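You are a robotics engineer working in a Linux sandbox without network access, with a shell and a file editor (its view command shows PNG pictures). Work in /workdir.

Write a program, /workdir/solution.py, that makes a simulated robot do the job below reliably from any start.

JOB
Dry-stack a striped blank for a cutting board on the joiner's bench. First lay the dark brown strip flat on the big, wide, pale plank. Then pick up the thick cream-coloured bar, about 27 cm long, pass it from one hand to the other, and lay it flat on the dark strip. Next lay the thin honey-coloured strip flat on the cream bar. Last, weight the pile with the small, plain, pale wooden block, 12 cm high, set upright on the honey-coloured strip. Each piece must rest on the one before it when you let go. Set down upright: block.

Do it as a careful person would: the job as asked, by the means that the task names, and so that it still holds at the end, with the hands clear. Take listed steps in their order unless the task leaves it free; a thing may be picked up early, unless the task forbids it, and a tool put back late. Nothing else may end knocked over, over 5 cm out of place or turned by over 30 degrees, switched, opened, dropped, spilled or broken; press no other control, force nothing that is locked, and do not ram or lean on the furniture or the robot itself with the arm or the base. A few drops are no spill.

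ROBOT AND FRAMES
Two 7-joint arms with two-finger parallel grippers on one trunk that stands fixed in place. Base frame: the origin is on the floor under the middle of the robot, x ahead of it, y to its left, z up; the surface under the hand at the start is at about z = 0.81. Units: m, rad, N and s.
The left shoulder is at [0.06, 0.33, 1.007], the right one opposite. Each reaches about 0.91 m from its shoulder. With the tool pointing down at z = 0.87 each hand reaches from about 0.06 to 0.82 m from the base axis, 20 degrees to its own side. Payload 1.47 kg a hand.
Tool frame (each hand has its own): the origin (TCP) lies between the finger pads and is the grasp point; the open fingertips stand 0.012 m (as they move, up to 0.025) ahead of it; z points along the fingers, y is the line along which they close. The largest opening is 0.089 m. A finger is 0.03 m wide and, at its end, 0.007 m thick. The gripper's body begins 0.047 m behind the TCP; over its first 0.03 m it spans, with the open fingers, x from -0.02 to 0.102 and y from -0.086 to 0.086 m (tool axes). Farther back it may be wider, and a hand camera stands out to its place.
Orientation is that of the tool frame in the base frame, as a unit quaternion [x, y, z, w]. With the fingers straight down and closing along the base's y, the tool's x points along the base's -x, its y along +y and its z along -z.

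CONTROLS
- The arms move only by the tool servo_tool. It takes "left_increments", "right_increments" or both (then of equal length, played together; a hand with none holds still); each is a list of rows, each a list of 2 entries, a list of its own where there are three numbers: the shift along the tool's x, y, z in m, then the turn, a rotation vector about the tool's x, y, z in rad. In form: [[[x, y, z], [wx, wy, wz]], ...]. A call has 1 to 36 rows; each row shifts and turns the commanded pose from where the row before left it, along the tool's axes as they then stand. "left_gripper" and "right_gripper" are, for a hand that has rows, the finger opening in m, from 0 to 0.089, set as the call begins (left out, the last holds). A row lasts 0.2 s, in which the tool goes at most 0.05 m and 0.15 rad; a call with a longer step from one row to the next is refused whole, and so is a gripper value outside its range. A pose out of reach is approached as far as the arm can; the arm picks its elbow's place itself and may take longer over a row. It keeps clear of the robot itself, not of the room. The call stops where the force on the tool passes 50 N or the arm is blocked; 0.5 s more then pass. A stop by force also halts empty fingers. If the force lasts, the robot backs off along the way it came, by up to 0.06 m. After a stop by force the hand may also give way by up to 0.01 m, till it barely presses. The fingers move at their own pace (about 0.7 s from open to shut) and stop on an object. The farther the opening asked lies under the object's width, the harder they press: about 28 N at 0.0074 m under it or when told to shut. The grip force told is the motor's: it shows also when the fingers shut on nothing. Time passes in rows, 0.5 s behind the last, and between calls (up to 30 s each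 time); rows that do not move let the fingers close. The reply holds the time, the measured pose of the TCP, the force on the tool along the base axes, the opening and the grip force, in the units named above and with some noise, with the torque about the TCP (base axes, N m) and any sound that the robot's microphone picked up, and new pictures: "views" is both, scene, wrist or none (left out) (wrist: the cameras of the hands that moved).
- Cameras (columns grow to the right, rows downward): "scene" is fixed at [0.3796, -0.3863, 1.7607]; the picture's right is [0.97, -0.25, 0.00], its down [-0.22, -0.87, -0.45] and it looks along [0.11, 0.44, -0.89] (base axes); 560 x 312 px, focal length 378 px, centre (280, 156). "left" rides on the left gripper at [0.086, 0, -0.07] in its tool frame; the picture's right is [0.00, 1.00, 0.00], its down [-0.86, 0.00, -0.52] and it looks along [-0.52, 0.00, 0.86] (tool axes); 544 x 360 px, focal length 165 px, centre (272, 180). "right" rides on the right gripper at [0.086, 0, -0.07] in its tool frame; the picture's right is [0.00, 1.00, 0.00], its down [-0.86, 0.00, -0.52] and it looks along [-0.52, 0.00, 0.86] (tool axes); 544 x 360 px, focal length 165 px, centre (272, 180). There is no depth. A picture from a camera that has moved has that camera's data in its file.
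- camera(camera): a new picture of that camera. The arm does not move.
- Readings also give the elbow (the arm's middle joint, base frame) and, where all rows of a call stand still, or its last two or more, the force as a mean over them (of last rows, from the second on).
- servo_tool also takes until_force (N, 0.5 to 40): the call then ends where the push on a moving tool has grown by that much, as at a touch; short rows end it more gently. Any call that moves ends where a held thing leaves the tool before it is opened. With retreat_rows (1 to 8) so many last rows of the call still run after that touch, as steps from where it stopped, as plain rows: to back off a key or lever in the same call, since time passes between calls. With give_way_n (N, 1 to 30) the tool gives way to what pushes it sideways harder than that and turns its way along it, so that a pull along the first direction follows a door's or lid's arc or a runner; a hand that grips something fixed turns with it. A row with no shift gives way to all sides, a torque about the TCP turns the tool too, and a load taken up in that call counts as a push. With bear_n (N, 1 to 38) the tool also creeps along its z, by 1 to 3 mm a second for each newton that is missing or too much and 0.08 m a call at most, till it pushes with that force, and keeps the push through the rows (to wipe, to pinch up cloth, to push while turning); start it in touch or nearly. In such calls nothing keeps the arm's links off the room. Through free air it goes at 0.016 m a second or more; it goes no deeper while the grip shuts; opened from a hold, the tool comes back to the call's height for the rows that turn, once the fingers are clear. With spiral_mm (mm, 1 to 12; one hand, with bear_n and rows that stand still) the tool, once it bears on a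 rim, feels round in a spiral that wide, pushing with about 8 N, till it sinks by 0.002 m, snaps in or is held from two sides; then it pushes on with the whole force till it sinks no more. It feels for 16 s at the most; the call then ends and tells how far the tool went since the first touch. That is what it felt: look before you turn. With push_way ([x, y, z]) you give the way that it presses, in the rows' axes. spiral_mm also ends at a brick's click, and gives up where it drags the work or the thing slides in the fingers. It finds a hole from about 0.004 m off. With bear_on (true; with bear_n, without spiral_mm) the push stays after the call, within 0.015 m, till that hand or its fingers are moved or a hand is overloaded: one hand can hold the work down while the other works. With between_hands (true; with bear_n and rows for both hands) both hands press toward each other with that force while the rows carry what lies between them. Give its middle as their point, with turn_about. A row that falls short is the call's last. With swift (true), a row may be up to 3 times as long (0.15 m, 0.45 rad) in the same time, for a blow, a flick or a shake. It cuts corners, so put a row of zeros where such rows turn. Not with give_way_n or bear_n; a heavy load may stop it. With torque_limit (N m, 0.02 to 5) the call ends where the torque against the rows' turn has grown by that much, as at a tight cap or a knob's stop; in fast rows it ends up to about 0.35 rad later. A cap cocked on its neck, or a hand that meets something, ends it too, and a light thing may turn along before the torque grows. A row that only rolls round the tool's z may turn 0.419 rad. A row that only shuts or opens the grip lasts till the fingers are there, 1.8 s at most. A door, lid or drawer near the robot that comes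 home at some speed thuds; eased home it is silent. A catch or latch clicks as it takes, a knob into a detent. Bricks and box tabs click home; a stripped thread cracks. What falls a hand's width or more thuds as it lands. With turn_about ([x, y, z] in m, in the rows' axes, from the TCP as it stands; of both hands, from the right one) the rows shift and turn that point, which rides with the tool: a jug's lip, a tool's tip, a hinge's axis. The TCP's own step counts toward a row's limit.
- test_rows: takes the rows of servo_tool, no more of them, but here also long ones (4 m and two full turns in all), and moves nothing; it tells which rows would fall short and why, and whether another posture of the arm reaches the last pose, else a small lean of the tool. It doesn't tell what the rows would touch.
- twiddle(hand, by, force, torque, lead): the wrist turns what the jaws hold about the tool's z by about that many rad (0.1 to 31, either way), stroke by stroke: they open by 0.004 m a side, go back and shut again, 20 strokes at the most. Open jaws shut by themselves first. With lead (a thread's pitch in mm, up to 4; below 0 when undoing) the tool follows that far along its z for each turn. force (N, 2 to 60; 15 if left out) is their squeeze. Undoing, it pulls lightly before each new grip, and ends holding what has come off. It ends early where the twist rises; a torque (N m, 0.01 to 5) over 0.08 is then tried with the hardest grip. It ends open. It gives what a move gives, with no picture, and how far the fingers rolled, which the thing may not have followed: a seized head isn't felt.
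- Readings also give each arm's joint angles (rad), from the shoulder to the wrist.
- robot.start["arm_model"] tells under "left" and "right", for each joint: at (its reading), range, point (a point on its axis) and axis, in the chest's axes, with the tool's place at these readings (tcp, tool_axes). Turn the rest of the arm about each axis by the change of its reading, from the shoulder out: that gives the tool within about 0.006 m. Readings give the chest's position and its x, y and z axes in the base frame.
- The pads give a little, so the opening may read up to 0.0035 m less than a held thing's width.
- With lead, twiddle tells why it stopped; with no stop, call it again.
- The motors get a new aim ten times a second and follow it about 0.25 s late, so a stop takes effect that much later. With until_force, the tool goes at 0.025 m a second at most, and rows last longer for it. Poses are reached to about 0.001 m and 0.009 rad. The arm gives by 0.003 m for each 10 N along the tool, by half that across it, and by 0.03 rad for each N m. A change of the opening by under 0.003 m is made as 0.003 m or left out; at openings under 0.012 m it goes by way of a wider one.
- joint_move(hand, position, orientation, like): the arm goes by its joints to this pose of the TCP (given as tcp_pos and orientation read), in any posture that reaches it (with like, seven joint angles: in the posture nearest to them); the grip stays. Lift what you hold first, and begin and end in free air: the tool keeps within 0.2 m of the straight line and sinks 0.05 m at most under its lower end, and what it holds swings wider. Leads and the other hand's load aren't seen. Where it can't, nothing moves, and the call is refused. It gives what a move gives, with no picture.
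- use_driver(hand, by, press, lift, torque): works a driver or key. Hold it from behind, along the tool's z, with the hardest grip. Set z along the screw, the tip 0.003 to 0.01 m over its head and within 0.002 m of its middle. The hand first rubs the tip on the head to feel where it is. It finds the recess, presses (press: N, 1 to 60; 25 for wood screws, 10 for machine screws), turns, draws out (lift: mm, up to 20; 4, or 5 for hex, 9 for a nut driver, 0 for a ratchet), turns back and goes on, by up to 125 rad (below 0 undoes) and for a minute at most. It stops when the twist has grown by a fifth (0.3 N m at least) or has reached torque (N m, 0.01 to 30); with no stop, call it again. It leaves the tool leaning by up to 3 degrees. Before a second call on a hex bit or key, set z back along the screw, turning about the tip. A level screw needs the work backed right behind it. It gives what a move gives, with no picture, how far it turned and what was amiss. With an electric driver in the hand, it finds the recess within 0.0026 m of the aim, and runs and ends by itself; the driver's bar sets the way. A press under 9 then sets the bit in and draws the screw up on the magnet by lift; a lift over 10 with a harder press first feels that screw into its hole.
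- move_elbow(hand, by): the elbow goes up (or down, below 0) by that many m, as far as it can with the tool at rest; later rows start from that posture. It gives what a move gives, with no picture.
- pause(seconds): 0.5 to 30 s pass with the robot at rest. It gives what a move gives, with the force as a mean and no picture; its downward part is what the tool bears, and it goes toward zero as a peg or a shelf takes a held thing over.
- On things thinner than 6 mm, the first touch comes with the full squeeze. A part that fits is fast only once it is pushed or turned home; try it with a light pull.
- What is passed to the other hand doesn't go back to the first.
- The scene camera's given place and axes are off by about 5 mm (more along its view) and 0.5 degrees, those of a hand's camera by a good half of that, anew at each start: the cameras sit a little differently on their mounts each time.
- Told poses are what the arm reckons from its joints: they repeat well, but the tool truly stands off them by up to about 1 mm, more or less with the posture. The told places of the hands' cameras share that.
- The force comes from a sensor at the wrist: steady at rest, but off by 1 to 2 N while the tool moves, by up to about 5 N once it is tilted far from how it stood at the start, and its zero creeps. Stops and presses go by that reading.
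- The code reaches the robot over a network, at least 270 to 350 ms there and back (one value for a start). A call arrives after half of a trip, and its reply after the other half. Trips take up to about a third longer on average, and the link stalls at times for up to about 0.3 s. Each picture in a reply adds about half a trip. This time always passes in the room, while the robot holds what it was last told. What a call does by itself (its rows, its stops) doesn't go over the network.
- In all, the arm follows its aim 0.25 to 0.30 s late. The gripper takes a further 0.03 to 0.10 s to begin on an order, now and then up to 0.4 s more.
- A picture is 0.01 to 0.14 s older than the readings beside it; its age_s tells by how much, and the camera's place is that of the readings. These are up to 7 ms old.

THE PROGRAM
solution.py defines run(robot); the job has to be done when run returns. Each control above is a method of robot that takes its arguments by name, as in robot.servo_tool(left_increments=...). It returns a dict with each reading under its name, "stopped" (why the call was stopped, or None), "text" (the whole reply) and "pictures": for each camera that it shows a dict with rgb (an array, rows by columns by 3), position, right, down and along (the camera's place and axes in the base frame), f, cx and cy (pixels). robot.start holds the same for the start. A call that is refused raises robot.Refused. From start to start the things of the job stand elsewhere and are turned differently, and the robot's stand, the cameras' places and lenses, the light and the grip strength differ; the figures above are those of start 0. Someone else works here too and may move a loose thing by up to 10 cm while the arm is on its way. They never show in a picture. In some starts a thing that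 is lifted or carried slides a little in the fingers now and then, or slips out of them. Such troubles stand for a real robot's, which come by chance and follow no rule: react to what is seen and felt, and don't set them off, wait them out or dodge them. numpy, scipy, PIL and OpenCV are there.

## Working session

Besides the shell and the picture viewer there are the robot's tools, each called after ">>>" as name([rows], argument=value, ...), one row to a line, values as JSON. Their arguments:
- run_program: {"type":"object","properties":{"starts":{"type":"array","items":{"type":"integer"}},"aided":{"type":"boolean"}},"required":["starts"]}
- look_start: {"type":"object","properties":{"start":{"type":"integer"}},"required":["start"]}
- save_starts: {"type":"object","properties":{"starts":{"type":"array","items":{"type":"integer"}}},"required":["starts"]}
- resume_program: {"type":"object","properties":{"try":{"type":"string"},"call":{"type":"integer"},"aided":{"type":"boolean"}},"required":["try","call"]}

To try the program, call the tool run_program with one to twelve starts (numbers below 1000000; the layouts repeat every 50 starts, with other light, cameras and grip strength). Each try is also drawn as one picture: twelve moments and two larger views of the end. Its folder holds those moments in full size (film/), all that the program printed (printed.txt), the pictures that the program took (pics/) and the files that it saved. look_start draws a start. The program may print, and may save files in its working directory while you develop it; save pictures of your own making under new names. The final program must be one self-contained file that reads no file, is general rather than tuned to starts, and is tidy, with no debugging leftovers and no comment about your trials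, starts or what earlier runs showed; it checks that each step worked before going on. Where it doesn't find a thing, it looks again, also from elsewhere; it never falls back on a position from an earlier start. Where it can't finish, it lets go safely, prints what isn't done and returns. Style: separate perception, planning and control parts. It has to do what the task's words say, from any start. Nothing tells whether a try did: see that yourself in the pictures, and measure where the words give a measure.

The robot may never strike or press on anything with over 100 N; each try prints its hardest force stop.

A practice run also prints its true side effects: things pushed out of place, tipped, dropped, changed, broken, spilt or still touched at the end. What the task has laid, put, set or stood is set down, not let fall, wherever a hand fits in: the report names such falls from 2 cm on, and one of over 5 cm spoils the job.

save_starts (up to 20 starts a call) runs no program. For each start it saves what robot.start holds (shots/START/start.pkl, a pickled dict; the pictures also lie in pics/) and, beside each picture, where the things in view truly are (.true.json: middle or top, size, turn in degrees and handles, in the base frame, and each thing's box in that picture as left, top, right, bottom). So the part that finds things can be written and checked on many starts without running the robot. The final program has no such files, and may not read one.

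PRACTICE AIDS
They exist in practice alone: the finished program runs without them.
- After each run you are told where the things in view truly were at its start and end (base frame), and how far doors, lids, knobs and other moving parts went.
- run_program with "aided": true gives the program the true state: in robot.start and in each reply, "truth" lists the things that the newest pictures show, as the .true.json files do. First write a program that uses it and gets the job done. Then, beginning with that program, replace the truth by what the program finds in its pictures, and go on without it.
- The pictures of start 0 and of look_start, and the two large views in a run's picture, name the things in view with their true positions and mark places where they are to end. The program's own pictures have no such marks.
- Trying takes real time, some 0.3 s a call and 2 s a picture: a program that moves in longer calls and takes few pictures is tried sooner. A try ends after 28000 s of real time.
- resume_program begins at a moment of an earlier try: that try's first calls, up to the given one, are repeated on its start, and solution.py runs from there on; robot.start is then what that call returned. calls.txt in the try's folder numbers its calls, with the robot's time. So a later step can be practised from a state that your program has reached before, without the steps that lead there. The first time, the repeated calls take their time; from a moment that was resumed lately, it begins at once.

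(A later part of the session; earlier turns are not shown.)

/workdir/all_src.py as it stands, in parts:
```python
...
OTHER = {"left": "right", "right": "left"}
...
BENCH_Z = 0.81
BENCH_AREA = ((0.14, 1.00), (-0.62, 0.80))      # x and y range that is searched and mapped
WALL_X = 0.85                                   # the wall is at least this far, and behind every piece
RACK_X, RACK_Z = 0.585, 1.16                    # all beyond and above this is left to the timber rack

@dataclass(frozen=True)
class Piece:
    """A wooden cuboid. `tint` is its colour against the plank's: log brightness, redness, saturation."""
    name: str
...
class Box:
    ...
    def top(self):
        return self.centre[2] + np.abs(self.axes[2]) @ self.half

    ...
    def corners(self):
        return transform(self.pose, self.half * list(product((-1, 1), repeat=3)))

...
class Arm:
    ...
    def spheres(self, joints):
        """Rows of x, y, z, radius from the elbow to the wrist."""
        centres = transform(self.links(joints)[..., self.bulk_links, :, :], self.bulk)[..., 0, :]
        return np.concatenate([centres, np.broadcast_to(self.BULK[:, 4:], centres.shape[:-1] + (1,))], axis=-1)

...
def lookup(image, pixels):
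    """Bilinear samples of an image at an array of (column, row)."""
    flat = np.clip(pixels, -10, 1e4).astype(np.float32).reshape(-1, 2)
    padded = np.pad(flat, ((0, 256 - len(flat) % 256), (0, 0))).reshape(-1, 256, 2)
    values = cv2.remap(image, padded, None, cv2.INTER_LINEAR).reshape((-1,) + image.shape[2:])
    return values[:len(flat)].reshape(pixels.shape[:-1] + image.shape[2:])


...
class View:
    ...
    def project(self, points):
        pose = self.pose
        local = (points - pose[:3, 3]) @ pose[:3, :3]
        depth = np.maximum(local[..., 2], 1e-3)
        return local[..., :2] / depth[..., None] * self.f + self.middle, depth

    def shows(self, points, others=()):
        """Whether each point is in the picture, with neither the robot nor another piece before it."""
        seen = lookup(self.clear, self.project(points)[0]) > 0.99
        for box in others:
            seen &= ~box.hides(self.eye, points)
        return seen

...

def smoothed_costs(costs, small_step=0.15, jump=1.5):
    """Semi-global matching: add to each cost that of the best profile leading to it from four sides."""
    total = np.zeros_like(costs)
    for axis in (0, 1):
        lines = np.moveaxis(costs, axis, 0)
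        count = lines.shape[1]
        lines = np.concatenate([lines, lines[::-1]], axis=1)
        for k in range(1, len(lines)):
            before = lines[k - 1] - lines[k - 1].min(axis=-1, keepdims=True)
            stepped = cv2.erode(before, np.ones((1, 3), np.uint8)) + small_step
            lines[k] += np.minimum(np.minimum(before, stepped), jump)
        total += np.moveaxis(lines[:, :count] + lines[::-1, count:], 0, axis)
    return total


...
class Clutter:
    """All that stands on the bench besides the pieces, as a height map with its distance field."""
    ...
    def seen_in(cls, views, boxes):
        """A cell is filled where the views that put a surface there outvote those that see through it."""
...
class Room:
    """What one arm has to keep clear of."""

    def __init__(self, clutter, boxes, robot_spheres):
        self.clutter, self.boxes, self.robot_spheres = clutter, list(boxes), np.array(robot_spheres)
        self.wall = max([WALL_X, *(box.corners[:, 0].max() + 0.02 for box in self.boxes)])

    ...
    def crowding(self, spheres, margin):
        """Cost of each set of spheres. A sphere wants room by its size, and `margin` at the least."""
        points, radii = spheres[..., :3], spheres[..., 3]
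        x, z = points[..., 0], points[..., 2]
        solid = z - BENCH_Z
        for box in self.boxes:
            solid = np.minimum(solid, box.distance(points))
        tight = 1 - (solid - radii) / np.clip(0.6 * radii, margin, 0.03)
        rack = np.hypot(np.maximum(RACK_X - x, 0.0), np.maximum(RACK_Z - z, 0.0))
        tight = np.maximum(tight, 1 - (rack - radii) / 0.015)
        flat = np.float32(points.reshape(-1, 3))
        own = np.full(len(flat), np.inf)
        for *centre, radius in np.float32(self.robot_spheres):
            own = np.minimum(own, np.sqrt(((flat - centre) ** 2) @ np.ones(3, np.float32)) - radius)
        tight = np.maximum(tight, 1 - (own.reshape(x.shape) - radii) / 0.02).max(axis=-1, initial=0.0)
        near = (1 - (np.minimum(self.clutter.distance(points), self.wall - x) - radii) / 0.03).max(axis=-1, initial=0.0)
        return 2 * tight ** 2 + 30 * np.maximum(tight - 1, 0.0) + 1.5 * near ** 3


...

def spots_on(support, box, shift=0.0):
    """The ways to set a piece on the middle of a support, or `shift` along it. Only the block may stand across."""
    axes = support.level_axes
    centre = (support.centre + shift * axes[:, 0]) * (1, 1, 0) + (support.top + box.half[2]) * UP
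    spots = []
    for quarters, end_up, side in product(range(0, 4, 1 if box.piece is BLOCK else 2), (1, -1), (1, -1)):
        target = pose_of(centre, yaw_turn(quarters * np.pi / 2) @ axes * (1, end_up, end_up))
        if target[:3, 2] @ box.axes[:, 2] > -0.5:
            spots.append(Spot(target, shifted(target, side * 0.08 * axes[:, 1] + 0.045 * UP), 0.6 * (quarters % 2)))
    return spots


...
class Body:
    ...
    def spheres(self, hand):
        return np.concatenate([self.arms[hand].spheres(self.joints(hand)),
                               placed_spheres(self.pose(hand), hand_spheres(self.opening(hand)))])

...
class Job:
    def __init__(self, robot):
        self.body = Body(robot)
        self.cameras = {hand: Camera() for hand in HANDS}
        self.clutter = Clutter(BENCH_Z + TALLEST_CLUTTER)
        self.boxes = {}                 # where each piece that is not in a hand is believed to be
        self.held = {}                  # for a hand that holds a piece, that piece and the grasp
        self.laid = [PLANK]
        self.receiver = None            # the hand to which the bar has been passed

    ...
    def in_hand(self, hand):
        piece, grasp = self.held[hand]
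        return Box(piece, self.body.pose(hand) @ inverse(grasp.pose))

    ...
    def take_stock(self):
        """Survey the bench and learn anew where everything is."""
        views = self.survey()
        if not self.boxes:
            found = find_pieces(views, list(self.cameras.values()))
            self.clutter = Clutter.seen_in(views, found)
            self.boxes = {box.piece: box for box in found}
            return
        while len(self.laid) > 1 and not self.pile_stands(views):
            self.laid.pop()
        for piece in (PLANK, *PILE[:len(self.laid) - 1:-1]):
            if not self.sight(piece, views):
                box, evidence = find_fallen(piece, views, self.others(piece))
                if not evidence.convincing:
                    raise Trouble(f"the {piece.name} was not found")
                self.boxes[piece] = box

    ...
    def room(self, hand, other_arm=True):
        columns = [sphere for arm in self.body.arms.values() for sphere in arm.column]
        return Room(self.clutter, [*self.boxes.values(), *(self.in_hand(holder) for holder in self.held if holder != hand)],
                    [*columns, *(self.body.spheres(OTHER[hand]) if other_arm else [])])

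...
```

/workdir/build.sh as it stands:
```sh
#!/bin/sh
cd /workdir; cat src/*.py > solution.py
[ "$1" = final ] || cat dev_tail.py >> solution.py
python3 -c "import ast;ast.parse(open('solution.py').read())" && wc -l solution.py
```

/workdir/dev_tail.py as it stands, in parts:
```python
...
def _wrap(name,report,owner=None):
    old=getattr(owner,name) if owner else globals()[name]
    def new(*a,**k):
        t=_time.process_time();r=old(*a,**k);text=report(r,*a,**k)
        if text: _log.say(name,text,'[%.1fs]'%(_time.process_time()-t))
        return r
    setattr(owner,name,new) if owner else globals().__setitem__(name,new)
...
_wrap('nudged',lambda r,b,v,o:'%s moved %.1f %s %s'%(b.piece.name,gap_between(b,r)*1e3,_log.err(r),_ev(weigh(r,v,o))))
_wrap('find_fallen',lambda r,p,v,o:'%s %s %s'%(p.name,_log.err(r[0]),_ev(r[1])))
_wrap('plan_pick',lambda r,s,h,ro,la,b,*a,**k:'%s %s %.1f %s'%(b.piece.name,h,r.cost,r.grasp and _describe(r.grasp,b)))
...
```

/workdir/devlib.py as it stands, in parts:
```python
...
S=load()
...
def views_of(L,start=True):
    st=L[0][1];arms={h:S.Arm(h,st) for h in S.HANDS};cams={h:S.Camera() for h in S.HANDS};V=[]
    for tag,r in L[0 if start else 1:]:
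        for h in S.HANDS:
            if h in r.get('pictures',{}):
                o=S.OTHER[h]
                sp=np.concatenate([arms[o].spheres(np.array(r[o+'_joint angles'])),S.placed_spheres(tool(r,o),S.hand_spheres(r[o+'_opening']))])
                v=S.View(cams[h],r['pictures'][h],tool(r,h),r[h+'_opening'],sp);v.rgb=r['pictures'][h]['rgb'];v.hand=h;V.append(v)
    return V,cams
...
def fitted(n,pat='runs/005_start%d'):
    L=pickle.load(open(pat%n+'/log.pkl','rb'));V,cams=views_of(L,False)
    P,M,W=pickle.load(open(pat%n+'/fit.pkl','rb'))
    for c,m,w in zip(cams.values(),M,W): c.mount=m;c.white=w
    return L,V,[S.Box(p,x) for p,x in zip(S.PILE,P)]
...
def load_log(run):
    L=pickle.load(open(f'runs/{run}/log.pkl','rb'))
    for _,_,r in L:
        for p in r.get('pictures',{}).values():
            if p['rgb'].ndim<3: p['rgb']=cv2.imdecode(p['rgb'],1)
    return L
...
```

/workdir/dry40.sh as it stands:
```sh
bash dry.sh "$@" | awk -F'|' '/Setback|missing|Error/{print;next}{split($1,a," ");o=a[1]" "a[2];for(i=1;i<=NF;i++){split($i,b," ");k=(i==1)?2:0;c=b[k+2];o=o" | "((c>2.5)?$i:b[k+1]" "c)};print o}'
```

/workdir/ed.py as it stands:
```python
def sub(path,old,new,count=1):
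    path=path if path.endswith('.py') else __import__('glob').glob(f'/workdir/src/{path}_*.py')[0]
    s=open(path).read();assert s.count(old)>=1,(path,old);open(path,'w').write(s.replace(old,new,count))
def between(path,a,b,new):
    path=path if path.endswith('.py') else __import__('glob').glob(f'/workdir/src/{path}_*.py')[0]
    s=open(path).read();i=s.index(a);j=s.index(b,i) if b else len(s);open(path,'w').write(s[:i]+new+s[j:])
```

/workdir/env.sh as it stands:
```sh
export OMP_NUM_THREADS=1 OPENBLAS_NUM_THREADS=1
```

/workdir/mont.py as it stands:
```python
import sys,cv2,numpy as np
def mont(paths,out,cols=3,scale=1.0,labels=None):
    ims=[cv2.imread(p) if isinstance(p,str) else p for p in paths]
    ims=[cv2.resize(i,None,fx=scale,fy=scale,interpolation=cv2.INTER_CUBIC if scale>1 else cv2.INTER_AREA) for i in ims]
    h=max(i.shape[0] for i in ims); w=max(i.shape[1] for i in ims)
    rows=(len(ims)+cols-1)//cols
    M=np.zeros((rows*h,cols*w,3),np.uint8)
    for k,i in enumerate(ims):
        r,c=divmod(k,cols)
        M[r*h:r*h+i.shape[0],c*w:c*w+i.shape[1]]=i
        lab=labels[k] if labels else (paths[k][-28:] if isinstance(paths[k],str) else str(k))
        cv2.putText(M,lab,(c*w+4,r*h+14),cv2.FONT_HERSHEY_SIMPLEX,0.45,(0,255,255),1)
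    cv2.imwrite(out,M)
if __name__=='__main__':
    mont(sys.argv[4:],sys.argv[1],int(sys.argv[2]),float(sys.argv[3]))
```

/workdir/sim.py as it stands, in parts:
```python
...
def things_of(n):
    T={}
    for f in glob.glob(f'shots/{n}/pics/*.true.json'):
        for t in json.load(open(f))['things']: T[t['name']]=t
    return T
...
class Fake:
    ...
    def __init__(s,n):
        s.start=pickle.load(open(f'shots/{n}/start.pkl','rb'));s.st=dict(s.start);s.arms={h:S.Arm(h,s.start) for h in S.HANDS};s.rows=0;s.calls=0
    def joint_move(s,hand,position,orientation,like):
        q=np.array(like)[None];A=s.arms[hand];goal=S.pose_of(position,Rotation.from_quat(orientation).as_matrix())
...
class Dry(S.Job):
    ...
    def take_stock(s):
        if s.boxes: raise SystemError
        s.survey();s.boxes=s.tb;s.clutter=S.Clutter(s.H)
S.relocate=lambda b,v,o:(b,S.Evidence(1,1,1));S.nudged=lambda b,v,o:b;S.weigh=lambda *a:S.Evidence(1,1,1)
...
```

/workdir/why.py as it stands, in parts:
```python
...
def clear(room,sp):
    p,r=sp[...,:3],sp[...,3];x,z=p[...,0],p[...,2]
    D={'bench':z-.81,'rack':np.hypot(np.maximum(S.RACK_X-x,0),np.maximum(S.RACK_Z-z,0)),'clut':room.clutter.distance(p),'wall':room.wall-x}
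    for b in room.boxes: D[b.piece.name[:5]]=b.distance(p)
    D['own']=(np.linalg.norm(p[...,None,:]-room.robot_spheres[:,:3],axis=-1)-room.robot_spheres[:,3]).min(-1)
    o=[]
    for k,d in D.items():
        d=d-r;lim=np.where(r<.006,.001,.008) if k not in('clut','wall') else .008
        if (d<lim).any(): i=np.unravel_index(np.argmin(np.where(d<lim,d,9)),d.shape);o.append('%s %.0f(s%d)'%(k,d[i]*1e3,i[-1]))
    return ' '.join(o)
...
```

```bash
cd /workdir && . ./env.sh && cat > t_edge.py <<'EOF'
from sim import *
from mont import mont
T=[];N=[]
for n in (0,2,5,7,10,15,21,25,27,28,30,38):
    L,V,fit=fitted(n);th={t['name']:t for _,r in L for t in r['truth']}
    x,y=np.meshgrid(np.arange(0.05,1.15,.004),np.arange(-.6,.8,.004),indexing='ij');P=np.dstack([x,y,np.full(x.shape,S.BENCH_Z)])
    acc=0;w=0;br=0
    for v in V:
        s=v.shows(P)*1./v.project(P)[1]**2;acc=acc+s[...,None]*S.lookup(v.rgb.astype(np.float32),v.project(P)[0]);w=w+s
    im=acc/(w[...,None]+1e-9);T.append(np.uint8(im[::-1,::-1,::-1]).copy());N.append(str(n))
    g=np.log(im.mean(2)+4);d=np.median((g[2:]-g[:-2])[:,60:300],axis=1)[:80]
    print(n,'edge %.3f (%.2f)'%(x[d.argmax()+1,0],d.max()),{k[:10]:(t['centre'],t.get('size')) if n==25 else t['centre'][0] for k,t in th.items() if t['centre'][2]>1.0 and ('plank' in k or 'track' in k)})
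mont(T,'v/a.png',4,1,labels=N)
EOF
python3 t_edge.py
```

```text
0 edge 0.338 (1.00) {'long pine ': 0.82, 'long padau': 0.78}
2 edge 0.242 (1.23) {'long pine ': 0.72, 'long padau': 0.68}
5 edge 0.338 (0.67) {'long pine ': 0.82, 'long padau': 0.78}
7 edge 0.274 (0.73) {'long pine ': 0.77, 'long padau': 0.73}
10 edge 0.270 (0.95) {'long pine ': 0.77, 'long padau': 0.73}
15 edge 0.290 (1.16) {'long pine ': 0.77, 'long padau': 0.73}
21 edge 0.338 (1.10) {'long pine ': 0.82, 'long padau': 0.78}
25 edge 0.286 (0.69) {'long pine ': ([0.77, 0.25, 1.202], [2.55, 0.24, 0.035]), 'long padau': ([0.73, 0.45, 1.235], [2.0, 0.14, 0.03])}
27 edge 0.350 (0.02) {'long pine ': 0.72, 'long padau': 0.68}
28 edge 0.274 (1.03) {'long pine ': 0.77, 'long padau': 0.73}
30 edge 0.242 (1.12) {'long pine ': 0.72, 'long padau': 0.68}
38 edge 0.338 (1.07) {'long pine ': 0.82, 'long padau': 0.78}
```

View /workdir/v/a.png

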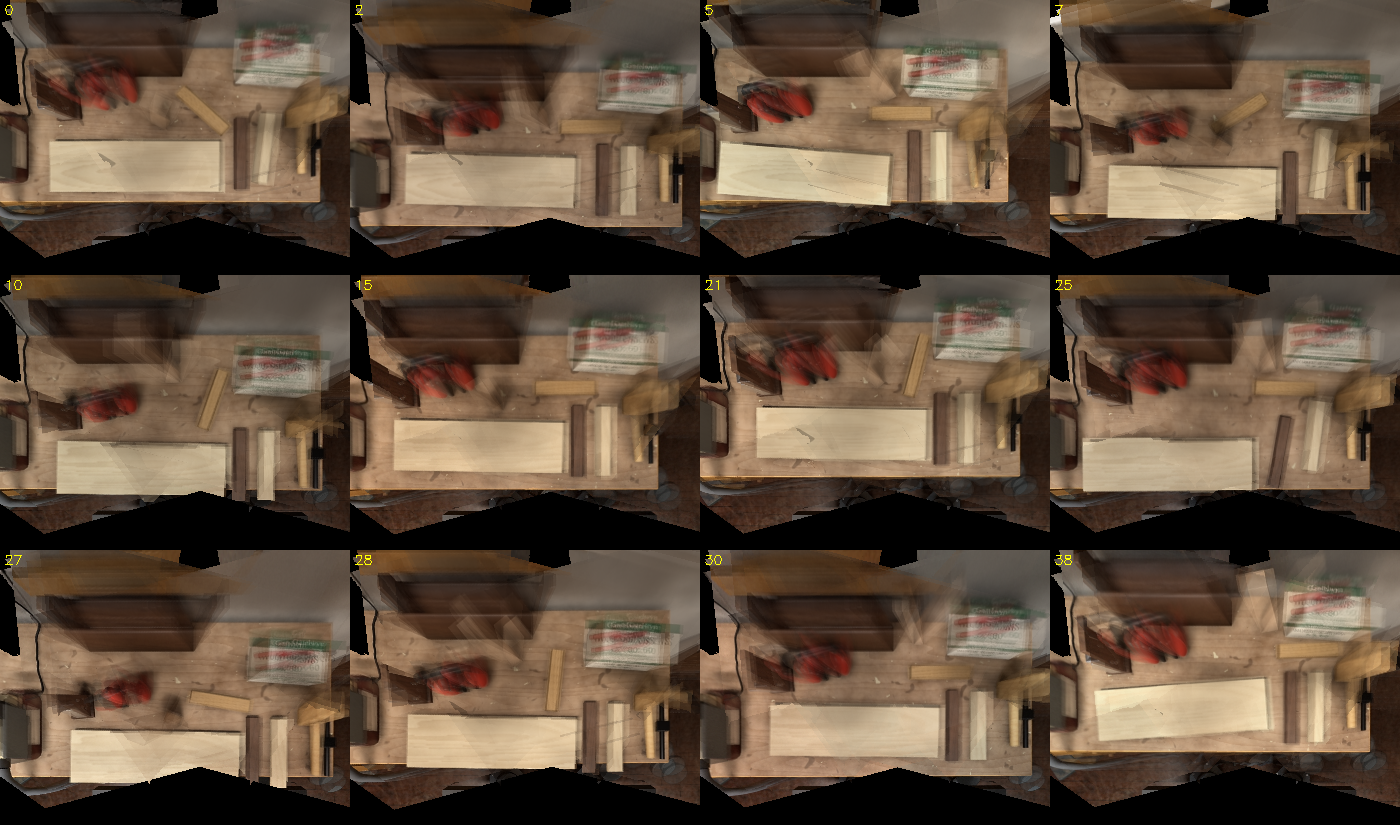

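```bash
cd /workdir && . ./env.sh && python3 - <<'EOF'
from ed import *
between('00','WALL_X =','\n\n@dataclass','''NEAREST_BENCH_FRONT = 0.24                      # x of the bench's front edge, till it has been measured
BENCH_DEPTH = 0.61                              # from the front edge to the wall
RACK_SETBACK, RACK_Z = 0.345, 1.16              # the timber rack overhangs all beyond this, above this height
''')
sub('25','''def smoothed_costs(''','''def bench_front(views, boxes):
    """The x of the bench's front edge, where the dark floor gives way to the lighter top."""
    x, y = np.meshgrid(np.arange(0.18, 0.42, 0.003), np.arange(-0.45, 0.70, 0.01), indexing="ij")
    points = np.dstack([x, y, np.full(x.shape, BENCH_Z)])
    rise, looks = 0.0, 50
    for view in views:
        brightness, seen = lookup(view.tints, view.project(points)[0])[..., 0], view.shows(points, boxes)
        seen = seen[4:] & seen[:-4]
        rise, looks = rise + (seen * (brightness[4:] - brightness[:-4])).sum(axis=1), looks + seen.sum(axis=1)
    rise = rise / looks
    return x[rise.argmax() + 2, 0] if rise.max() > 0.4 else NEAREST_BENCH_FRONT


def smoothed_costs(''')
sub('30','''    def __init__(self, clutter, boxes, robot_spheres):
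        self.clutter, self.boxes, self.robot_spheres = clutter, list(boxes), np.array(robot_spheres)
        self.wall = max([WALL_X, *(box.corners[:, 0].max() + 0.02 for box in self.boxes)])''','''    def __init__(self, front, clutter, boxes, robot_spheres):
        self.clutter, self.boxes, self.robot_spheres = clutter, list(boxes), np.array(robot_spheres)
        self.rack, self.wall = front + RACK_SETBACK, front + BENCH_DEPTH''')
sub('30','np.maximum(RACK_X - x, 0.0)','np.maximum(self.rack - x, 0.0)')
sub('50','''        self.clutter = Clutter(BENCH_Z''','''        self.front = NEAREST_BENCH_FRONT
        self.clutter = Clutter(BENCH_Z''')
sub('50','''            self.clutter = Clutter.seen_in(views, found)''','''            self.front, self.clutter = bench_front(views, found), Clutter.seen_in(views, found)''')
between('50','        return Room(self.clutter','\n    def spots','''        boxes = [*self.boxes.values(), *(self.in_hand(holder) for holder in self.held if holder != hand)]
        return Room(self.front, self.clutter, boxes, [*columns, *(self.body.spheres(OTHER[hand]) if other_arm else [])])
''')
sub('why.py','S.RACK_X','room.rack')
sub('sim.py','s.clutter=S.Clutter(s.H)','s.clutter=S.Clutter(s.H);s.front=s.body.robot.front')
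sub('sim.py','s.rows=0;s.calls=0',"s.rows=0;s.calls=0\n        T=things_of(n);s.front=T['long pine plank']['centre'][0]-.48 if 'long pine plank' in T else .29 if n in(18,32) else .34")
sub('dev_tail.py',"_wrap('find_fallen'","_wrap('bench_front',lambda r,*a:'%.3f'%r)\n_wrap('find_fallen'")
EOF
python3 - <<'EOF'
from sim import *
for n in (0,2,5,7,10,15,21,25,27,28,30,38):
    L,V,fit=fitted(n);print(n,'%.3f'%S.bench_front(V,fit),end='; ')
EOF
time bash dry40.sh 1 4 10 14 18 20 21 22 25 26 30 31 35 38
```

```text
0 0.336; 2 0.243; 5 0.339; 7 0.291; 10 0.288; 15 0.288; 21 0.339; 25 0.291; 27 0.243; 28 0.294; 30 0.243; 38 0.339; 1 19s | r 1.2 | r 2.4 | l 1.2 | l 2.0 | l 7.6 w40+34 off+13 lean54 hd-65 camT
4 22s | r 1.5 | r 1.8 | l 1.2 | l 2.2 | l 6.1 w40+19 off-11 lean42 hd-55 camT
10 24s | r 1.2 | r 2.5 | l 1.2 | r 1.4 | l 20.5 w40+11 off-9 lean78 hd-89 camT
14 24s | r 1.2 | l 2.7 w60+29 off+35 lean24 hd-11 camU | r 1.4 | r 12.9 w50+11 off+85 lean34 hd90 camT | l 3.0 w40+34 off+13 lean54 hd-80 camT
18 23s | r 1.2 | r 2.0 | l 1.3 | l 1.3 | l 3.9 w40+19 off-11 lean42 hd-57 camT
20 27s | r 1.1 | r 2.0 | l 1.3 | l 9.6 w50+34 off+20 lean34 hd-87 camT | r 1.0
21 22s | r 1.2 | r 2.0 | l 1.2 | r 2.5 | r 1.4
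22 17s | r 1.1 | r 1.8 | l 1.3 | r 1.6 | l 20.7 w40+34 off+13 lean54 hd-62 camT
    Setback: there is no clear way to take the block.
25 20s | r 1.0 | l 2.3 | r 1.4 | l 7.6 w50+19 off-85 lean52 hd-92 camT | l 25.0 None
26 26s | r 1.2 | r 2.3 | l 1.3 | l 5.9 w50+19 off+65 lean52 hd-1 camT | l 24.5 w40+34 off-13 lean54 hd-87 camT
30 26s | r 1.2 | r 1.8 | l 1.2 | l 2.1 | r 6.3 w40+19 off-9 lean78 hd1 camT
31 20s | r 1.1 | r 2.4 | l 1.2 | r 15.5 w50+34 off-35 lean34 hd90 camT | r 1.9
35 22s | r 1.2 | r 2.4 | l 1.2 | r 2.6 w50+34 off-35 lean34 hd90 camT | r 2.1
    Setback: there is no clear way to take the honey strip.
38 16s | r 1.1 | r 2.3 | l 1.2 | l 25.0 None
real	2m44.451s
user	5m4.687s
sys	0m1.873s
```

```bash
cd /workdir && ./build.sh
```

```text
1513 solution.py
```

>>> run_program(starts=[3,9,14,22], aided=true)

```text
start 3: the program ran to its end; ended at 311 s after 128 calls; force stops 0; side effects: walnut strip was dropped, not set down; walnut strip was let fall 6 cm into its place; picture: runs/008_start3/film.png
truly, at the start (base frame, m): walnut strip middle [0.43, -0.11, 0.817], turned 0.0 degrees; maple plank middle [0.41, 0.27, 0.82], turned -91.0 degrees; maple offcut middle [0.44, -0.183, 0.821], turned -177.0 degrees; oak strip middle [0.694, -0.031, 0.817], turned 0.0 degrees; beech block middle [0.681, 0.102, 0.87], turned -133.0 degrees; joiner mallet middle [0.475, -0.326, 0.875], turned -90.0 degrees; bench holdfast middle [0.476, -0.4, 0.879], turned -90.0 degrees; ear muffs middle [0.65, 0.37, 0.878], turned -75.0 degrees; long pine plank middle [0.77, 0.25, 1.202], turned -90.0 degrees
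truly, at the end (base frame, m): walnut strip middle [0.41, -0.027, 0.837], turned -28.0 degrees; maple plank middle [0.41, 0.27, 0.82], turned -91.0 degrees; maple offcut middle [0.44, -0.19, 0.821], turned -176.0 degrees; oak strip middle [0.694, -0.031, 0.817], turned 0.0 degrees; beech block middle [0.681, 0.102, 0.87], turned -133.0 degrees; bench holdfast middle [0.476, -0.4, 0.879], turned -90.0 degrees; belt sander middle [0.477, 0.718, 0.912], turned -90.0 degrees; joiner mallet middle [0.475, -0.326, 0.875], turned -90.0 degrees; dowel jig middle [0.61, 0.565, 0.875], turned -85.0 degrees; aluminium track middle [0.65, 0.83, 1.175], turned -90.0 degrees; long padauk plank middle [0.73, 0.45, 1.235], turned -90.0 degrees; ear muffs middle [0.65, 0.37, 0.878], turned -75.0 degrees
Setback: the right hand was stopped: stopped in row 6 (right hand): the held thing left the tool; the commanded pose is now the measured one.
Setback: the right hand touched something on its way to the dark strip.
Setback: the right hand was stopped: stopped in row 10 (right hand): the held thing left the tool; the commanded pose is now the measured one.
Not done: dark strip, cream bar, honey strip, block

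start 9: the program ran to its end; ended at 164 s after 63 calls; force stops 0; side effects: none; picture: runs/008_start9/film.png
truly, at the start (base frame, m): walnut strip middle [0.476, -0.16, 0.817], turned 0.0 degrees; maple plank middle [0.411, 0.227, 0.82], turned -96.0 degrees; maple offcut middle [0.566, -0.237, 0.821], turned -177.0 degrees; oak strip middle [0.708, -0.066, 0.817], turned 5.0 degrees; beech block middle [0.671, 0.09, 0.87], turned 61.0 degrees; joiner mallet middle [0.521, -0.376, 0.875], turned -90.0 degrees; long pine plank middle [0.77, 0.25, 1.202], turned -90.0 degrees
truly, at the end (base frame, m): walnut strip middle [0.405, 0.179, 0.837], turned 84.0 degrees; maple plank middle [0.411, 0.227, 0.82], turned -96.0 degrees; maple offcut middle [0.536, -0.181, 0.821], turned -156.0 degrees; oak strip middle [0.708, -0.066, 0.817], turned 5.0 degrees; beech block middle [0.671, 0.09, 0.87], turned 61.0 degrees; joiner mallet middle [0.521, -0.376, 0.875], turned -90.0 degrees; bench holdfast middle [0.522, -0.45, 0.879], turned -90.0 degrees; pliers middle [0.809, -0.252, 0.878], turned -82.0 degrees; screw carton middle [0.816, -0.27, 0.84], turned -94.0 degrees
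The dark strip is laid.
Setback: the left hand was stopped: stopped in row 10 (left hand): the held thing left the tool; the commanded pose is now the measured one.
Setback while letting go: the left hand fell short of its goal.
Setback: the left hand has no clear way out.
Setback while letting go: the left hand has no clear way out.
Setback: the left hand has no clear way out.
Setback while letting go: the left hand has no clear way out.
Not done: cream bar, honey strip, block

start 14: the program ran to its end; ended at 459 s after 181 calls; force stops 0; side effects: aluminium track is still touched; picture: runs/008_start14/film.png
truly, at the start (base frame, m): walnut strip middle [0.492, -0.16, 0.817], turned 0.0 degrees; maple plank middle [0.472, 0.22, 0.82], turned -91.0 degrees; maple offcut middle [0.525, -0.267, 0.821], turned 169.0 degrees; oak strip middle [0.702, -0.11, 0.817], turned -90.0 degrees; beech block middle [0.669, 0.081, 0.87], turned 10.0 degrees; joiner mallet middle [0.536, -0.376, 0.875], turned -90.0 degrees; bench holdfast middle [0.538, -0.45, 0.879], turned -90.0 degrees; long pine plank middle [0.77, 0.25, 1.202], turned -90.0 degrees
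truly, at the end (base frame, m): walnut strip middle [0.471, 0.183, 0.837], turned 88.0 degrees; maple plank middle [0.472, 0.22, 0.82], turned -91.0 degrees; maple offcut middle [0.47, 0.18, 0.855], turned 88.0 degrees; oak strip middle [0.471, 0.172, 0.873], turned -92.0 degrees; beech block middle [0.669, 0.081, 0.87], turned 10.0 degrees; screw carton middle [0.832, -0.27, 0.84], turned -94.0 degrees; belt sander middle [0.477, 0.718, 0.912], turned -90.0 degrees; joiner mallet middle [0.536, -0.376, 0.875], turned -90.0 degrees; bench holdfast middle [0.538, -0.45, 0.879], turned -90.0 degrees; dowel jig middle [0.672, 0.515, 0.875], turned -85.0 degrees; aluminium track middle [0.65, 0.83, 1.175], turned -90.0 degrees; long padauk plank middle [0.73, 0.45, 1.235], turned -90.0 degrees; wooden tool tote middle [0.84, 0.28, 0.895], turned -90.0 degrees; long pine plank middle [0.77, 0.25, 1.202], turned -90.0 degrees; ear muffs middle [0.712, 0.32, 0.878], turned -75.0 degrees
The dark strip is laid.
The cream bar is laid.
The honey strip is laid.
Setback: the block is no longer under the hand.
Setback: the block is not where it was.
Setback while letting go: the right hand was stopped: stopped in row 7 (right hand): the arm was blocked; the commanded pose is now the measured one.
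Setback: the block is not where it was.
Setback while letting go: the right hand fell short of its goal.
Not done: block

start 22: the program ran to its end; ended at 397 s after 173 calls; force stops 0; side effects: none; picture: runs/008_start22/film.png
truly, at the start (base frame, m): walnut strip middle [0.463, -0.21, 0.817], turned 0.0 degrees; maple plank middle [0.388, 0.195, 0.82], turned -91.0 degrees; maple offcut middle [0.435, -0.311, 0.821], turned 6.0 degrees; oak strip middle [0.638, 0.03, 0.817], turned -92.0 degrees; beech block middle [0.719, 0.104, 0.87], turned 28.0 degrees; long pine plank middle [0.77, 0.2, 1.202], turned -90.0 degrees; ear muffs middle [0.683, 0.27, 0.878], turned -75.0 degrees; joiner mallet middle [0.507, -0.426, 0.875], turned -90.0 degrees
truly, at the end (base frame, m): walnut strip middle [0.389, 0.27, 0.837], turned 90.0 degrees; maple plank middle [0.388, 0.195, 0.82], turned -91.0 degrees; maple offcut middle [0.388, 0.253, 0.855], turned 91.0 degrees; oak strip middle [0.387, 0.254, 0.873], turned -90.0 degrees; belt sander middle [0.477, 0.668, 0.912], turned -90.0 degrees; joiner mallet middle [0.507, -0.426, 0.875], turned -90.0 degrees; bench holdfast middle [0.509, -0.5, 0.879], turned -90.0 degrees; aluminium track middle [0.65, 0.78, 1.175], turned -90.0 degrees; wood shaving middle [0.506, 0.789, 0.837], turned -40.0 degrees; dowel jig middle [0.643, 0.465, 0.875], turned -85.0 degrees; wood shaving middle [0.416, 0.842, 0.819], turned -2.0 degrees; wood shaving middle [0.432, 0.862, 0.833], turned 153.0 degrees; long padauk plank middle [0.73, 0.4, 1.235], turned -90.0 degrees; wood shaving middle [0.417, 0.88, 0.818], turned 155.0 degrees
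Setback: the dark strip is not where it was.
The dark strip is laid.
The cream bar is laid.
The honey strip is laid.
The block is laid.
```

```bash
cd /workdir; cat > lg.sh <<'EOF'
# compact dev log without survey moves: lg.sh RUN [from] [to]
awk -v a=${2:-0} -v b=${3:-9999} '$1+0>=a && $1+0<=b' runs/$1/dev.txt | grep -v "gripper': 0.089} .*N t[0-9]* *$" | grep -v '^[0-9]*  j .*t[0-9]* *$' | sed "s/np.float64//; s/; the commanded pose is now the measured one//; s/'left_gripper'/g/; s/'right_gripper'/g/; s/ tilt 0.0\/0//; s/the force on the tool changed by as much as was asked/TOUCH/; s/  */ /g" | cut -c1-190
EOF
sh lg.sh 008_start3 27; echo; sh lg.sh 008_start9 45
```

```text
28 find_pieces err(-0.5 -1.6 0.0 | 0.2) e0.59 t0.95 s1.00 =0.59; err(-0.1 -1.7 0.0 | 0.3) tilt 0.0/0 e0.45 t0.85 s1.00 =0.45; err(1.4 -0.8 0.0 | -0.0) tilt 0.0/0 e0.54 t0.95 s1.00 =0.54; err
28 bench_front 0.291 [0.1s]
28 plan_pick dark strip left 1.6 w50+11 off+0 lean12 camU [4.3s]
28 plan_pick dark strip right 1.4 w50+11 off+0 lean0 cam- [1.5s]
29 . r 19 [ 0.43 -0.112 0.955] F [-0.1 -0.1 0. ] op 0.0888 0N t88 
30 relocate dark strip 1v moved 4.1 err(-3.5 0.6 0.0 | 0.3) e0.47 t0.64 s1.00 =0.44 [0.4s]
31 . r 8 {g: (0.061)} [ 0.427 -0.109 0.89 ] F [-0.2 0.2 0.1] op 0.0609 0N t91 
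32 nudged dark strip moved 0.2 err(-3.4 0.5 0.0 | 0.3) e0.35 t0.46 s0.84 =0.26 [0.0s]
33 . r 3 [ 0.427 -0.109 0.885] F [-0.3 0.1 0.2] op 0.0609 0N t93 
34 . r 15 {'until_force': 5.0} [ 0.426 -0.109 0.835] F [-0.1 0.1 0.2] op 0.0609 0N t97 
35 . r 1 {g: 0.035} [ 0.426 -0.109 0.835] F [ 0.1 -0.1 0.2] op 0.0500 28N t98 
36 . r 7 [ 0.426 -0.109 0.862] F [-0.2 0. -1.3] op 0.0500 28N t101 
37 check_grip right err(-3.2 0.3 -2.6 | 0.6) tilt 0.3/0 e0.53 t0.34 s0.39 =0.30 [0.0s]
37 plan_put 0.4 [0.1s]
38 . r 21 [ 0.416 -0.079 0.922] F [-0.3 0. 0.1] op 0.0349 0N t104 stopped in row 6 (right hand): the held thing left the tool 
38 ## Setback: the right hand was stopped: stopped in row 6 (right hand): the held thing left the tool.
39 . r 1 {g: 0.07200000000000001} [ 0.417 -0.079 0.922] F [-0.1 0. -0.1] op 0.0720 0N t105 
40 . r 13 [ 0.416 -0.079 1.042] F [ 0. 0.1 -0.1] op 0.0720 0N t108 
72 relocate plank 12v moved 2.6 err(-0.9 0.8 0.0 | 0.4) e0.59 t0.96 s0.92 =0.59 [3.7s]
72 relocate block 12v moved 1.6 err(-0.3 -0.4 0.0 | 0.5) e0.38 t0.95 s1.00 =0.38 [1.3s]
72 relocate honey strip 12v moved 1.2 err(-0.7 -1.2 0.0 | -0.2) e0.46 t0.95 s1.00 =0.46 [1.3s]
72 relocate cream bar 12v moved 0.6 err(1.7 -1.4 0.0 | 0.2) e0.53 t0.95 s1.00 =0.53 [1.9s]
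72 relocate dark strip 12v moved 29.3 err(-0.4 -2.2 0.3 | -0.1) e0.47 t0.85 s1.00 =0.47 [1.7s]
72 plan_pick dark strip left 1.5 w50+19 off-20 lean12 camU [3.9s]
72 plan_pick dark strip right 1.4 w50+19 off-20 lean12 camT [1.6s]
73 . r 19 [ 0.383 -0.107 0.957] F [-0.2 -0.5 -0.1] op 0.0888 0N t189 
74 relocate dark strip 1v moved 2.5 err(-1.6 -0.2 0.3 | 0.3) e0.42 t0.61 s0.86 =0.38 [0.4s]
75 . r 8 {g: (0.069)} [ 0.396 -0.108 0.892] F [-0.1 -0.5 -0.1] op 0.0689 0N t193 
76 nudged dark strip moved 0.6 err(-1.2 0.2 0.3 | 0.4) e0.46 t0.51 s0.81 =0.37 [0.0s]
77 . r 3 [ 0.397 -0.106 0.886] F [-0.3 -0.4 0.1] op 0.0689 0N t195 
78 . r 15 {'until_force': 5.0} [ 0.407 -0.107 0.843] F [ 0. -0.5 0.4] op 0.0689 0N t199 stopped in row 15 (right hand): TOUCH; the commanded pose now lies on the row's line, as far along as 
78 ## Setback: the right hand touched something on its way to the dark strip.
79 TRUTH cream bar [0.44, -0.183, 0.821] -177.0 -> [0.44, -0.19, 0.821] -176.0 0
79 . r 1 {g: 0.0889} [ 0.407 -0.108 0.842] F [ 0.3 -3.1 -1.6] op 0.0884 0N t200 
80 . r 8 [ 0.392 -0.106 0.912] F [ 0.1 -0.5 -0.3] op 0.0888 0N t203 
112 relocate plank 12v moved 2.2 err(-0.9 -1.4 0.0 | 0.3) e0.58 t0.95 s1.00 =0.58 [2.7s]
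112 relocate block 12v moved 0.2 err(-0.3 -0.6 0.0 | 0.4) e0.38 t0.95 s1.00 =0.38 [1.1s]
112 relocate honey strip 12v moved 0.3 err(-0.4 -1.3 0.0 | -0.2) e0.46 t0.94 s1.00 =0.46 [1.3s]
112 relocate cream bar 12v moved 6.4 err(1.4 -0.7 0.0 | 0.6) e0.54 t0.94 s1.00 =0.54 [1.4s]
112 relocate dark strip 12v moved 2.5 err(-0.2 -2.1 0.3 | 0.0) e0.45 t0.84 s1.00 =0.45 [1.3s]
112 plan_pick dark strip left 1.4 w50+19 off+0 lean12 camU [4.8s]
112 plan_pick dark strip right 1.2 w50+19 off+0 lean0 cam- [1.4s]
113 . r 11 [ 0.428 -0.111 0.956] F [-0.2 -0.1 0.1] op 0.0888 0N t281 
114 relocate dark strip 1v moved 3.5 err(3.2 -1.5 0.3 | -0.1) e0.40 t0.81 s1.00 =0.40 [0.4s]
115 . r 8 {g: (0.069)} [ 0.432 -0.111 0.89 ] F [-0.2 -0.2 0.1] op 0.0689 0N t285 
116 nudged dark strip moved 0.4 err(3.2 -1.9 0.3 | -0.0) e0.33 t0.52 s0.84 =0.27 [0.0s]
117 . r 3 [ 0.432 -0.111 0.886] F [ 0. -0.3 0.1] op 0.0689 0N t287 
118 . r 15 {'until_force': 5.0} [ 0.432 -0.11 0.835] F [-0.2 -0.1 0. ] op 0.0689 0N t291 
119 . r 1 {g: 0.035} [ 0.433 -0.11 0.835] F [ 0.1 -0.2 1.4] op 0.0500 28N t292 
120 . r 7 [ 0.433 -0.11 0.862] F [-0.1 -0.2 -1.4] op 0.0500 28N t294 
121 check_grip right err(3.2 -1.8 -3.4 | -0.0) tilt 0.3/0 e0.47 t0.45 s0.41 =0.32 [0.0s]
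121 plan_put 0.5 [0.2s]
122 . r 21 [0.392 0.002 0.922] F [-0.1 -0.3 0. ] op 0.0349 0N t298 stopped in row 10 (right hand): the held thing left the tool 
122 ## Setback: the right hand was stopped: stopped in row 10 (right hand): the held thing left the tool.
123 . r 1 {g: 0.07200000000000001} [0.392 0.002 0.922] F [-0.2 -0.3 -0.1] op 0.0720 0N t300 
124 . r 13 [0.392 0.002 1.042] F [-0.1 0. -0.2] op 0.0720 0N t303 
128 ## Not done: dark strip, cream bar, honey strip, block
128 cpu 71

45 . r 1 {g: 0.07200000000000001} [0.405 0.181 0.856] F [0.2 0.1 0. ] op 0.0716 0N t119 
46 . r 13 [0.404 0.181 0.976] F [ 0.3 0.1 -0.3] op 0.0716 0N t123 
51 relocate plank 3v moved 2.0 err(1.4 0.8 0.0 | 0.3) e0.62 t0.95 s0.82 =0.62 [1.5s]
51 relocate dark strip 3v moved 3.4 err(1.1 -1.2 0.0 | 0.1) e0.59 t0.90 s1.00 =0.59 [0.5s]
51 ## The dark strip is laid.
51 plan_pick cream bar left 2.1 w60+29 off-35 lean24 camU [1.0s]
51 plan_pick cream bar right 3.3 w60+29 off-85 lean12 camU [2.2s]
52 . l 26 [ 0.484 -0.239 0.948] F [ 0.1 -0.3 0.2] op 0.0888 0N t142 
53 relocate cream bar 1v moved 2.2 err(0.5 -1.1 0.0 | -0.3) e0.52 t0.57 s1.00 =0.45 [0.3s]
55 nudged cream bar moved 0.1 err(0.4 -1.2 0.0 | -0.3) e0.42 t0.53 s1.00 =0.35 [0.0s]
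56 . l 3 [ 0.511 -0.241 0.883] F [-0.1 -0.2 0.2] op 0.0888 0N t148 
57 . l 15 {'until_force': 5.0} [ 0.532 -0.241 0.838] F [-0.1 0.1 0.2] op 0.0888 0N t152 
58 . l 1 {g: 0.045} [ 0.532 -0.241 0.838] F [0. 0.9 0.6] op 0.0601 21N t153 
59 . l 7 [ 0.532 -0.24 0.865] F [ 0.2 0.2 -2.4] op 0.0601 21N t155 
60 check_grip left err(-0.1 -1.3 1.7 | -0.2) tilt 0.5/0 e0.45 t0.38 s0.72 =0.31 [0.0s]
60 plan_put 0.7 [0.1s]
61 . l 27 [ 0.504 -0.18 0.925] F [-0.3 -0.3 -0.1] op 0.0452 0N t159 stopped in row 10 (left hand): the held thing left the tool 
61 ## Setback: the left hand was stopped: stopped in row 10 (left hand): the held thing left the tool.
62 . l 1 {g: 0.08199999999999999} [ 0.505 -0.179 0.924] F [-0.3 -0.2 0.3] op 0.0820 0N t160 
63 . l 13 [ 0.468 -0.205 1.024] F [-0.2 -0.1 0.1] op 0.0820 0N t164 
63 ## Setback while letting go: the left hand fell short of its goal.
63 plan_travel 100.4 [0.0s]
63 plan_travel 100.3 [0.0s]
63 plan_travel 100.3 [0.0s]
63 plan_travel 100.3 [0.0s]
63 plan_travel 100.3 [0.0s]
63 plan_travel 100.3 [0.0s]
63 plan_travel 100.5 [0.0s]
63 ## Setback: the left hand has no clear way out.
63 plan_travel 100.5 [0.0s]
63 ## Setback while letting go: the left hand has no clear way out.
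63 plan_travel 100.4 [0.0s]
63 plan_travel 100.3 [0.0s]
63 plan_travel 100.3 [0.0s]
63 plan_travel 100.3 [0.0s]
63 plan_travel 100.3 [0.0s]
63 plan_travel 100.3 [0.0s]
63 plan_travel 100.5 [0.0s]
63 ## Setback: the left hand has no clear way out.
63 plan_travel 100.5 [0.0s]
63 ## Setback while letting go: the left hand has no clear way out.
63 ## Not done: cream bar, honey strip, block
63 cpu 46
```

```bash
cd /workdir && . ./env.sh && sh lg.sh 008_start14 110 | grep -v relocate.*12v | head -90; python3 - <<'EOF'
from devlib import *
for run,idx in (('008_start3',(38,122)),('008_start9',(61,63))):
    L=load_log(run)
    for i in idx: print(run,i,L[i][2]['text'].replace('\n',' / ')[-900:] if i in(38,) else '', [L[i][2][h+'_joint angles'] for h in S.HANDS], L[i][2]['text'].split('\n')[-3:])
EOF
```

```text
110 . r 8 [0.473 0.223 0.944] F [ 1. -0.1 0.6] op 0.0724 0N t281 
115 relocate plank 3v moved 1.7 err(-0.2 -1.4 0.0 | -0.3) e0.53 t0.92 s0.74 =0.53 [1.6s]
115 relocate honey strip 3v moved 10.3 err(-0.3 -3.8 0.0 | -0.7) e0.52 t0.81 s0.61 =0.52 [0.7s]
115 ## The honey strip is laid.
115 plan_pick block left 3.7 w40+19 off+13 lean54 camT [0.7s]
115 plan_pick block right 3.7 w40+19 off-12 lean66 camU [1.0s]
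116 . r 36 [ 0.693 -0.041 0.952] F [ 2.2 -0.5 2. ] op 0.0889 0N t303 
117 relocate block 1v moved 1.6 err(0.8 -0.3 0.0 | -1.8) e0.50 t0.07 s1.00 =0.18 [0.2s]
118 . r 8 {g: (0.059)} [0.678 0.02 0.925] F [ 2.3 -0.5 1.6] op 0.0587 0N t306 
119 nudged block moved 0.7 err(0.5 0.3 0.0 | -1.8) e0.47 t0.00 s1.00 =0.14 [0.0s]
119 ## Setback: the block is no longer under the hand.
120 . r 1 {g: 0.0787} [0.678 0.02 0.925] F [ 2.3 -0.4 2. ] op 0.0788 0N t308 
121 . r 8 [ 0.688 -0.044 0.954] F [ 2.1 -0.7 2. ] op 0.0788 0N t310 
153 plan_pick block left 3.7 w40+19 off+13 lean54 camT [0.5s]
153 plan_pick block right 3.7 w40+19 off-12 lean66 camU [0.7s]
154 . r 36 [ 0.691 -0.038 0.952] F [ 2.5 -0.4 2.2] op 0.0889 0N t391 
155 relocate block 1v moved 1.7 err(0.3 0.1 0.0 | -1.3) e0.46 t0.02 s1.00 =0.15 [0.3s]
155 ## Setback: the block is not where it was.
157 . r 8 [ 0.701 -0.099 0.977] F [ 2.2 -0.5 2. ] op 0.0889 0N t395 
159 plan_travel 20.9 [0.2s]
160 . r 20 {g: 0.089} [0.68 0.02 0.981] F [ 2.5 -0.8 2.2] op 0.0889 0N t400 stopped in row 7 (right hand): the arm was blocked 
160 ## Setback while letting go: the right hand was stopped: stopped in row 7 (right hand): the arm was blocked.
174 plan_travel 18.8 [0.2s]
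174 plan_travel 18.8 [0.2s]
174 plan_travel 18.7 [0.2s]
174 plan_travel 19.2 [0.2s]
174 plan_travel 19.5 [0.2s]
174 plan_travel 19.4 [0.2s]
174 plan_travel 18.8 [0.5s]
177 relocate plank 6v moved 4.4 err(1.3 2.5 0.0 | -0.1) e0.58 t0.86 s1.00 =0.58 [2.3s]
177 relocate honey strip 6v moved 0.3 err(1.2 -1.6 0.0 | -0.3) e0.46 t0.72 s1.00 =0.46 [1.2s]
177 relocate plank 6v moved 0.0 err(1.3 2.5 0.0 | -0.1) e0.58 t0.86 s1.00 =0.58 [2.5s]
177 relocate block 6v moved 4.3 err(-0.5 2.9 0.0 | -0.9) e0.36 t0.93 s1.00 =0.36 [0.6s]
177 plan_pick block left 3.7 w40+19 off+13 lean54 camT [0.5s]
177 plan_pick block right 3.5 w40+19 off-12 lean66 camU [0.8s]
178 . r 36 [ 0.69 -0.038 0.951] F [ 2.2 -0.5 1.8] op 0.0889 0N t454 
179 relocate block 1v moved 27.6 err(-11.8 -16.6 0.0 | 86.4) e0.37 t0.28 s1.00 =0.21 [0.3s]
179 ## Setback: the block is not where it was.
181 . r 8 [ 0.698 -0.098 0.975] F [ 2.3 -1. 3.2] op 0.0889 0N t459 
181 ## Setback while letting go: the right hand fell short of its goal.
181 ## Not done: block
181 cpu 90
008_start3 38 ntation: [-0.499, 0.866, 0.001, 0.001] / left_contact_force: [0.2, -0.2, -0.3] / left_ft_torque: [0.01, 0.03, 0.0] / left_opening: 0.0888 / left_grasp_force: 0.0 / left_joint angles: [0.635, -0.674, -0.883, 1.965, -0.506, 1.634, -2.258] / left_elbow: [-0.0419, 0.456, 1.257] / right_tcp_pos: [0.4165, -0.0788, 0.9215] / right_orientation: [0.996, 0.084, -0.001, -0.001] / right_contact_force: [-0.3, 0.0, 0.1] / right_ft_torque: [0.01, -0.04, -0.02] / right_opening: 0.0349 / right_grasp_force: 0.1 / right_joint angles: [0.536, -0.058, 0.077, 2.243, 0.009, 0.958, 0.436] / right_elbow: [0.088, -0.3079, 1.303] / right joints allow a turn about the tool's z of: [2.618, -3.491] / chest position: [-0.0002, -0.0002, 1.007] / chest axes: [[1.0, 0.0, 0.0], [0.0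, 1.0, 0.0001], [0.0, -0.0001, 1.0]] / stopped in row 6 (right hand): the held thing left the tool; the commanded pose is now the measured one [[0.635, -0.674, -0.883, 1.965, -0.506, 1.634, -2.258], [0.536, -0.058, 0.077, 2.243, 0.009, 0.958, 0.436]] ['chest position: [-0.0002, -0.0002, 1.007]', 'chest axes: [[1.0, 0.0, 0.0], [0.0, 1.0, 0.0001], [0.0, -0.0001, 1.0]]', 'stopped in row 6 (right hand): the held thing left the tool; the commanded pose is now the measured one']
008_start3 122  [[0.667, -0.696, -0.897, 1.962, -0.525, 1.649, -2.238], [1.25, 0.054, -0.469, 2.119, 0.024, 0.972, -1.721]] ['chest position: [-0.0002, 0.0, 1.007]', 'chest axes: [[1.0, 0.0, 0.0], [0.0, 1.0, -0.0001], [0.0, 0.0001, 1.0]]', 'stopped in row 10 (right hand): the held thing left the tool; the commanded pose is now the measured one']
008_start9 61  [[0.948, 0.815, 0.084, 1.019, -0.49, 1.367, -1.367], [0.735, -0.75, -0.569, 2.162, -0.375, 1.639, -1.998]] ['chest position: [0.0, 0.0001, 1.007]', 'chest axes: [[1.0, 0.0, 0.0], [0.0, 1.0, 0.0], [0.0, 0.0, 1.0]]', 'stopped in row 10 (left hand): the held thing left the tool; the commanded pose is now the measured one']
008_start9 63  [[1.075, 1.014, 0.024, 0.387, -0.449, 1.778, -1.487], [0.735, -0.75, -0.569, 2.162, -0.375, 1.639, -1.998]] ["left joints allow a turn about the tool's z of: [1.571, -4.712]", 'chest position: [0.0, 0.0001, 1.007]', 'chest axes: [[1.0, 0.0, 0.0], [0.0, 1.0, 0.0], [0.0, 0.0, 1.0]]']
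```

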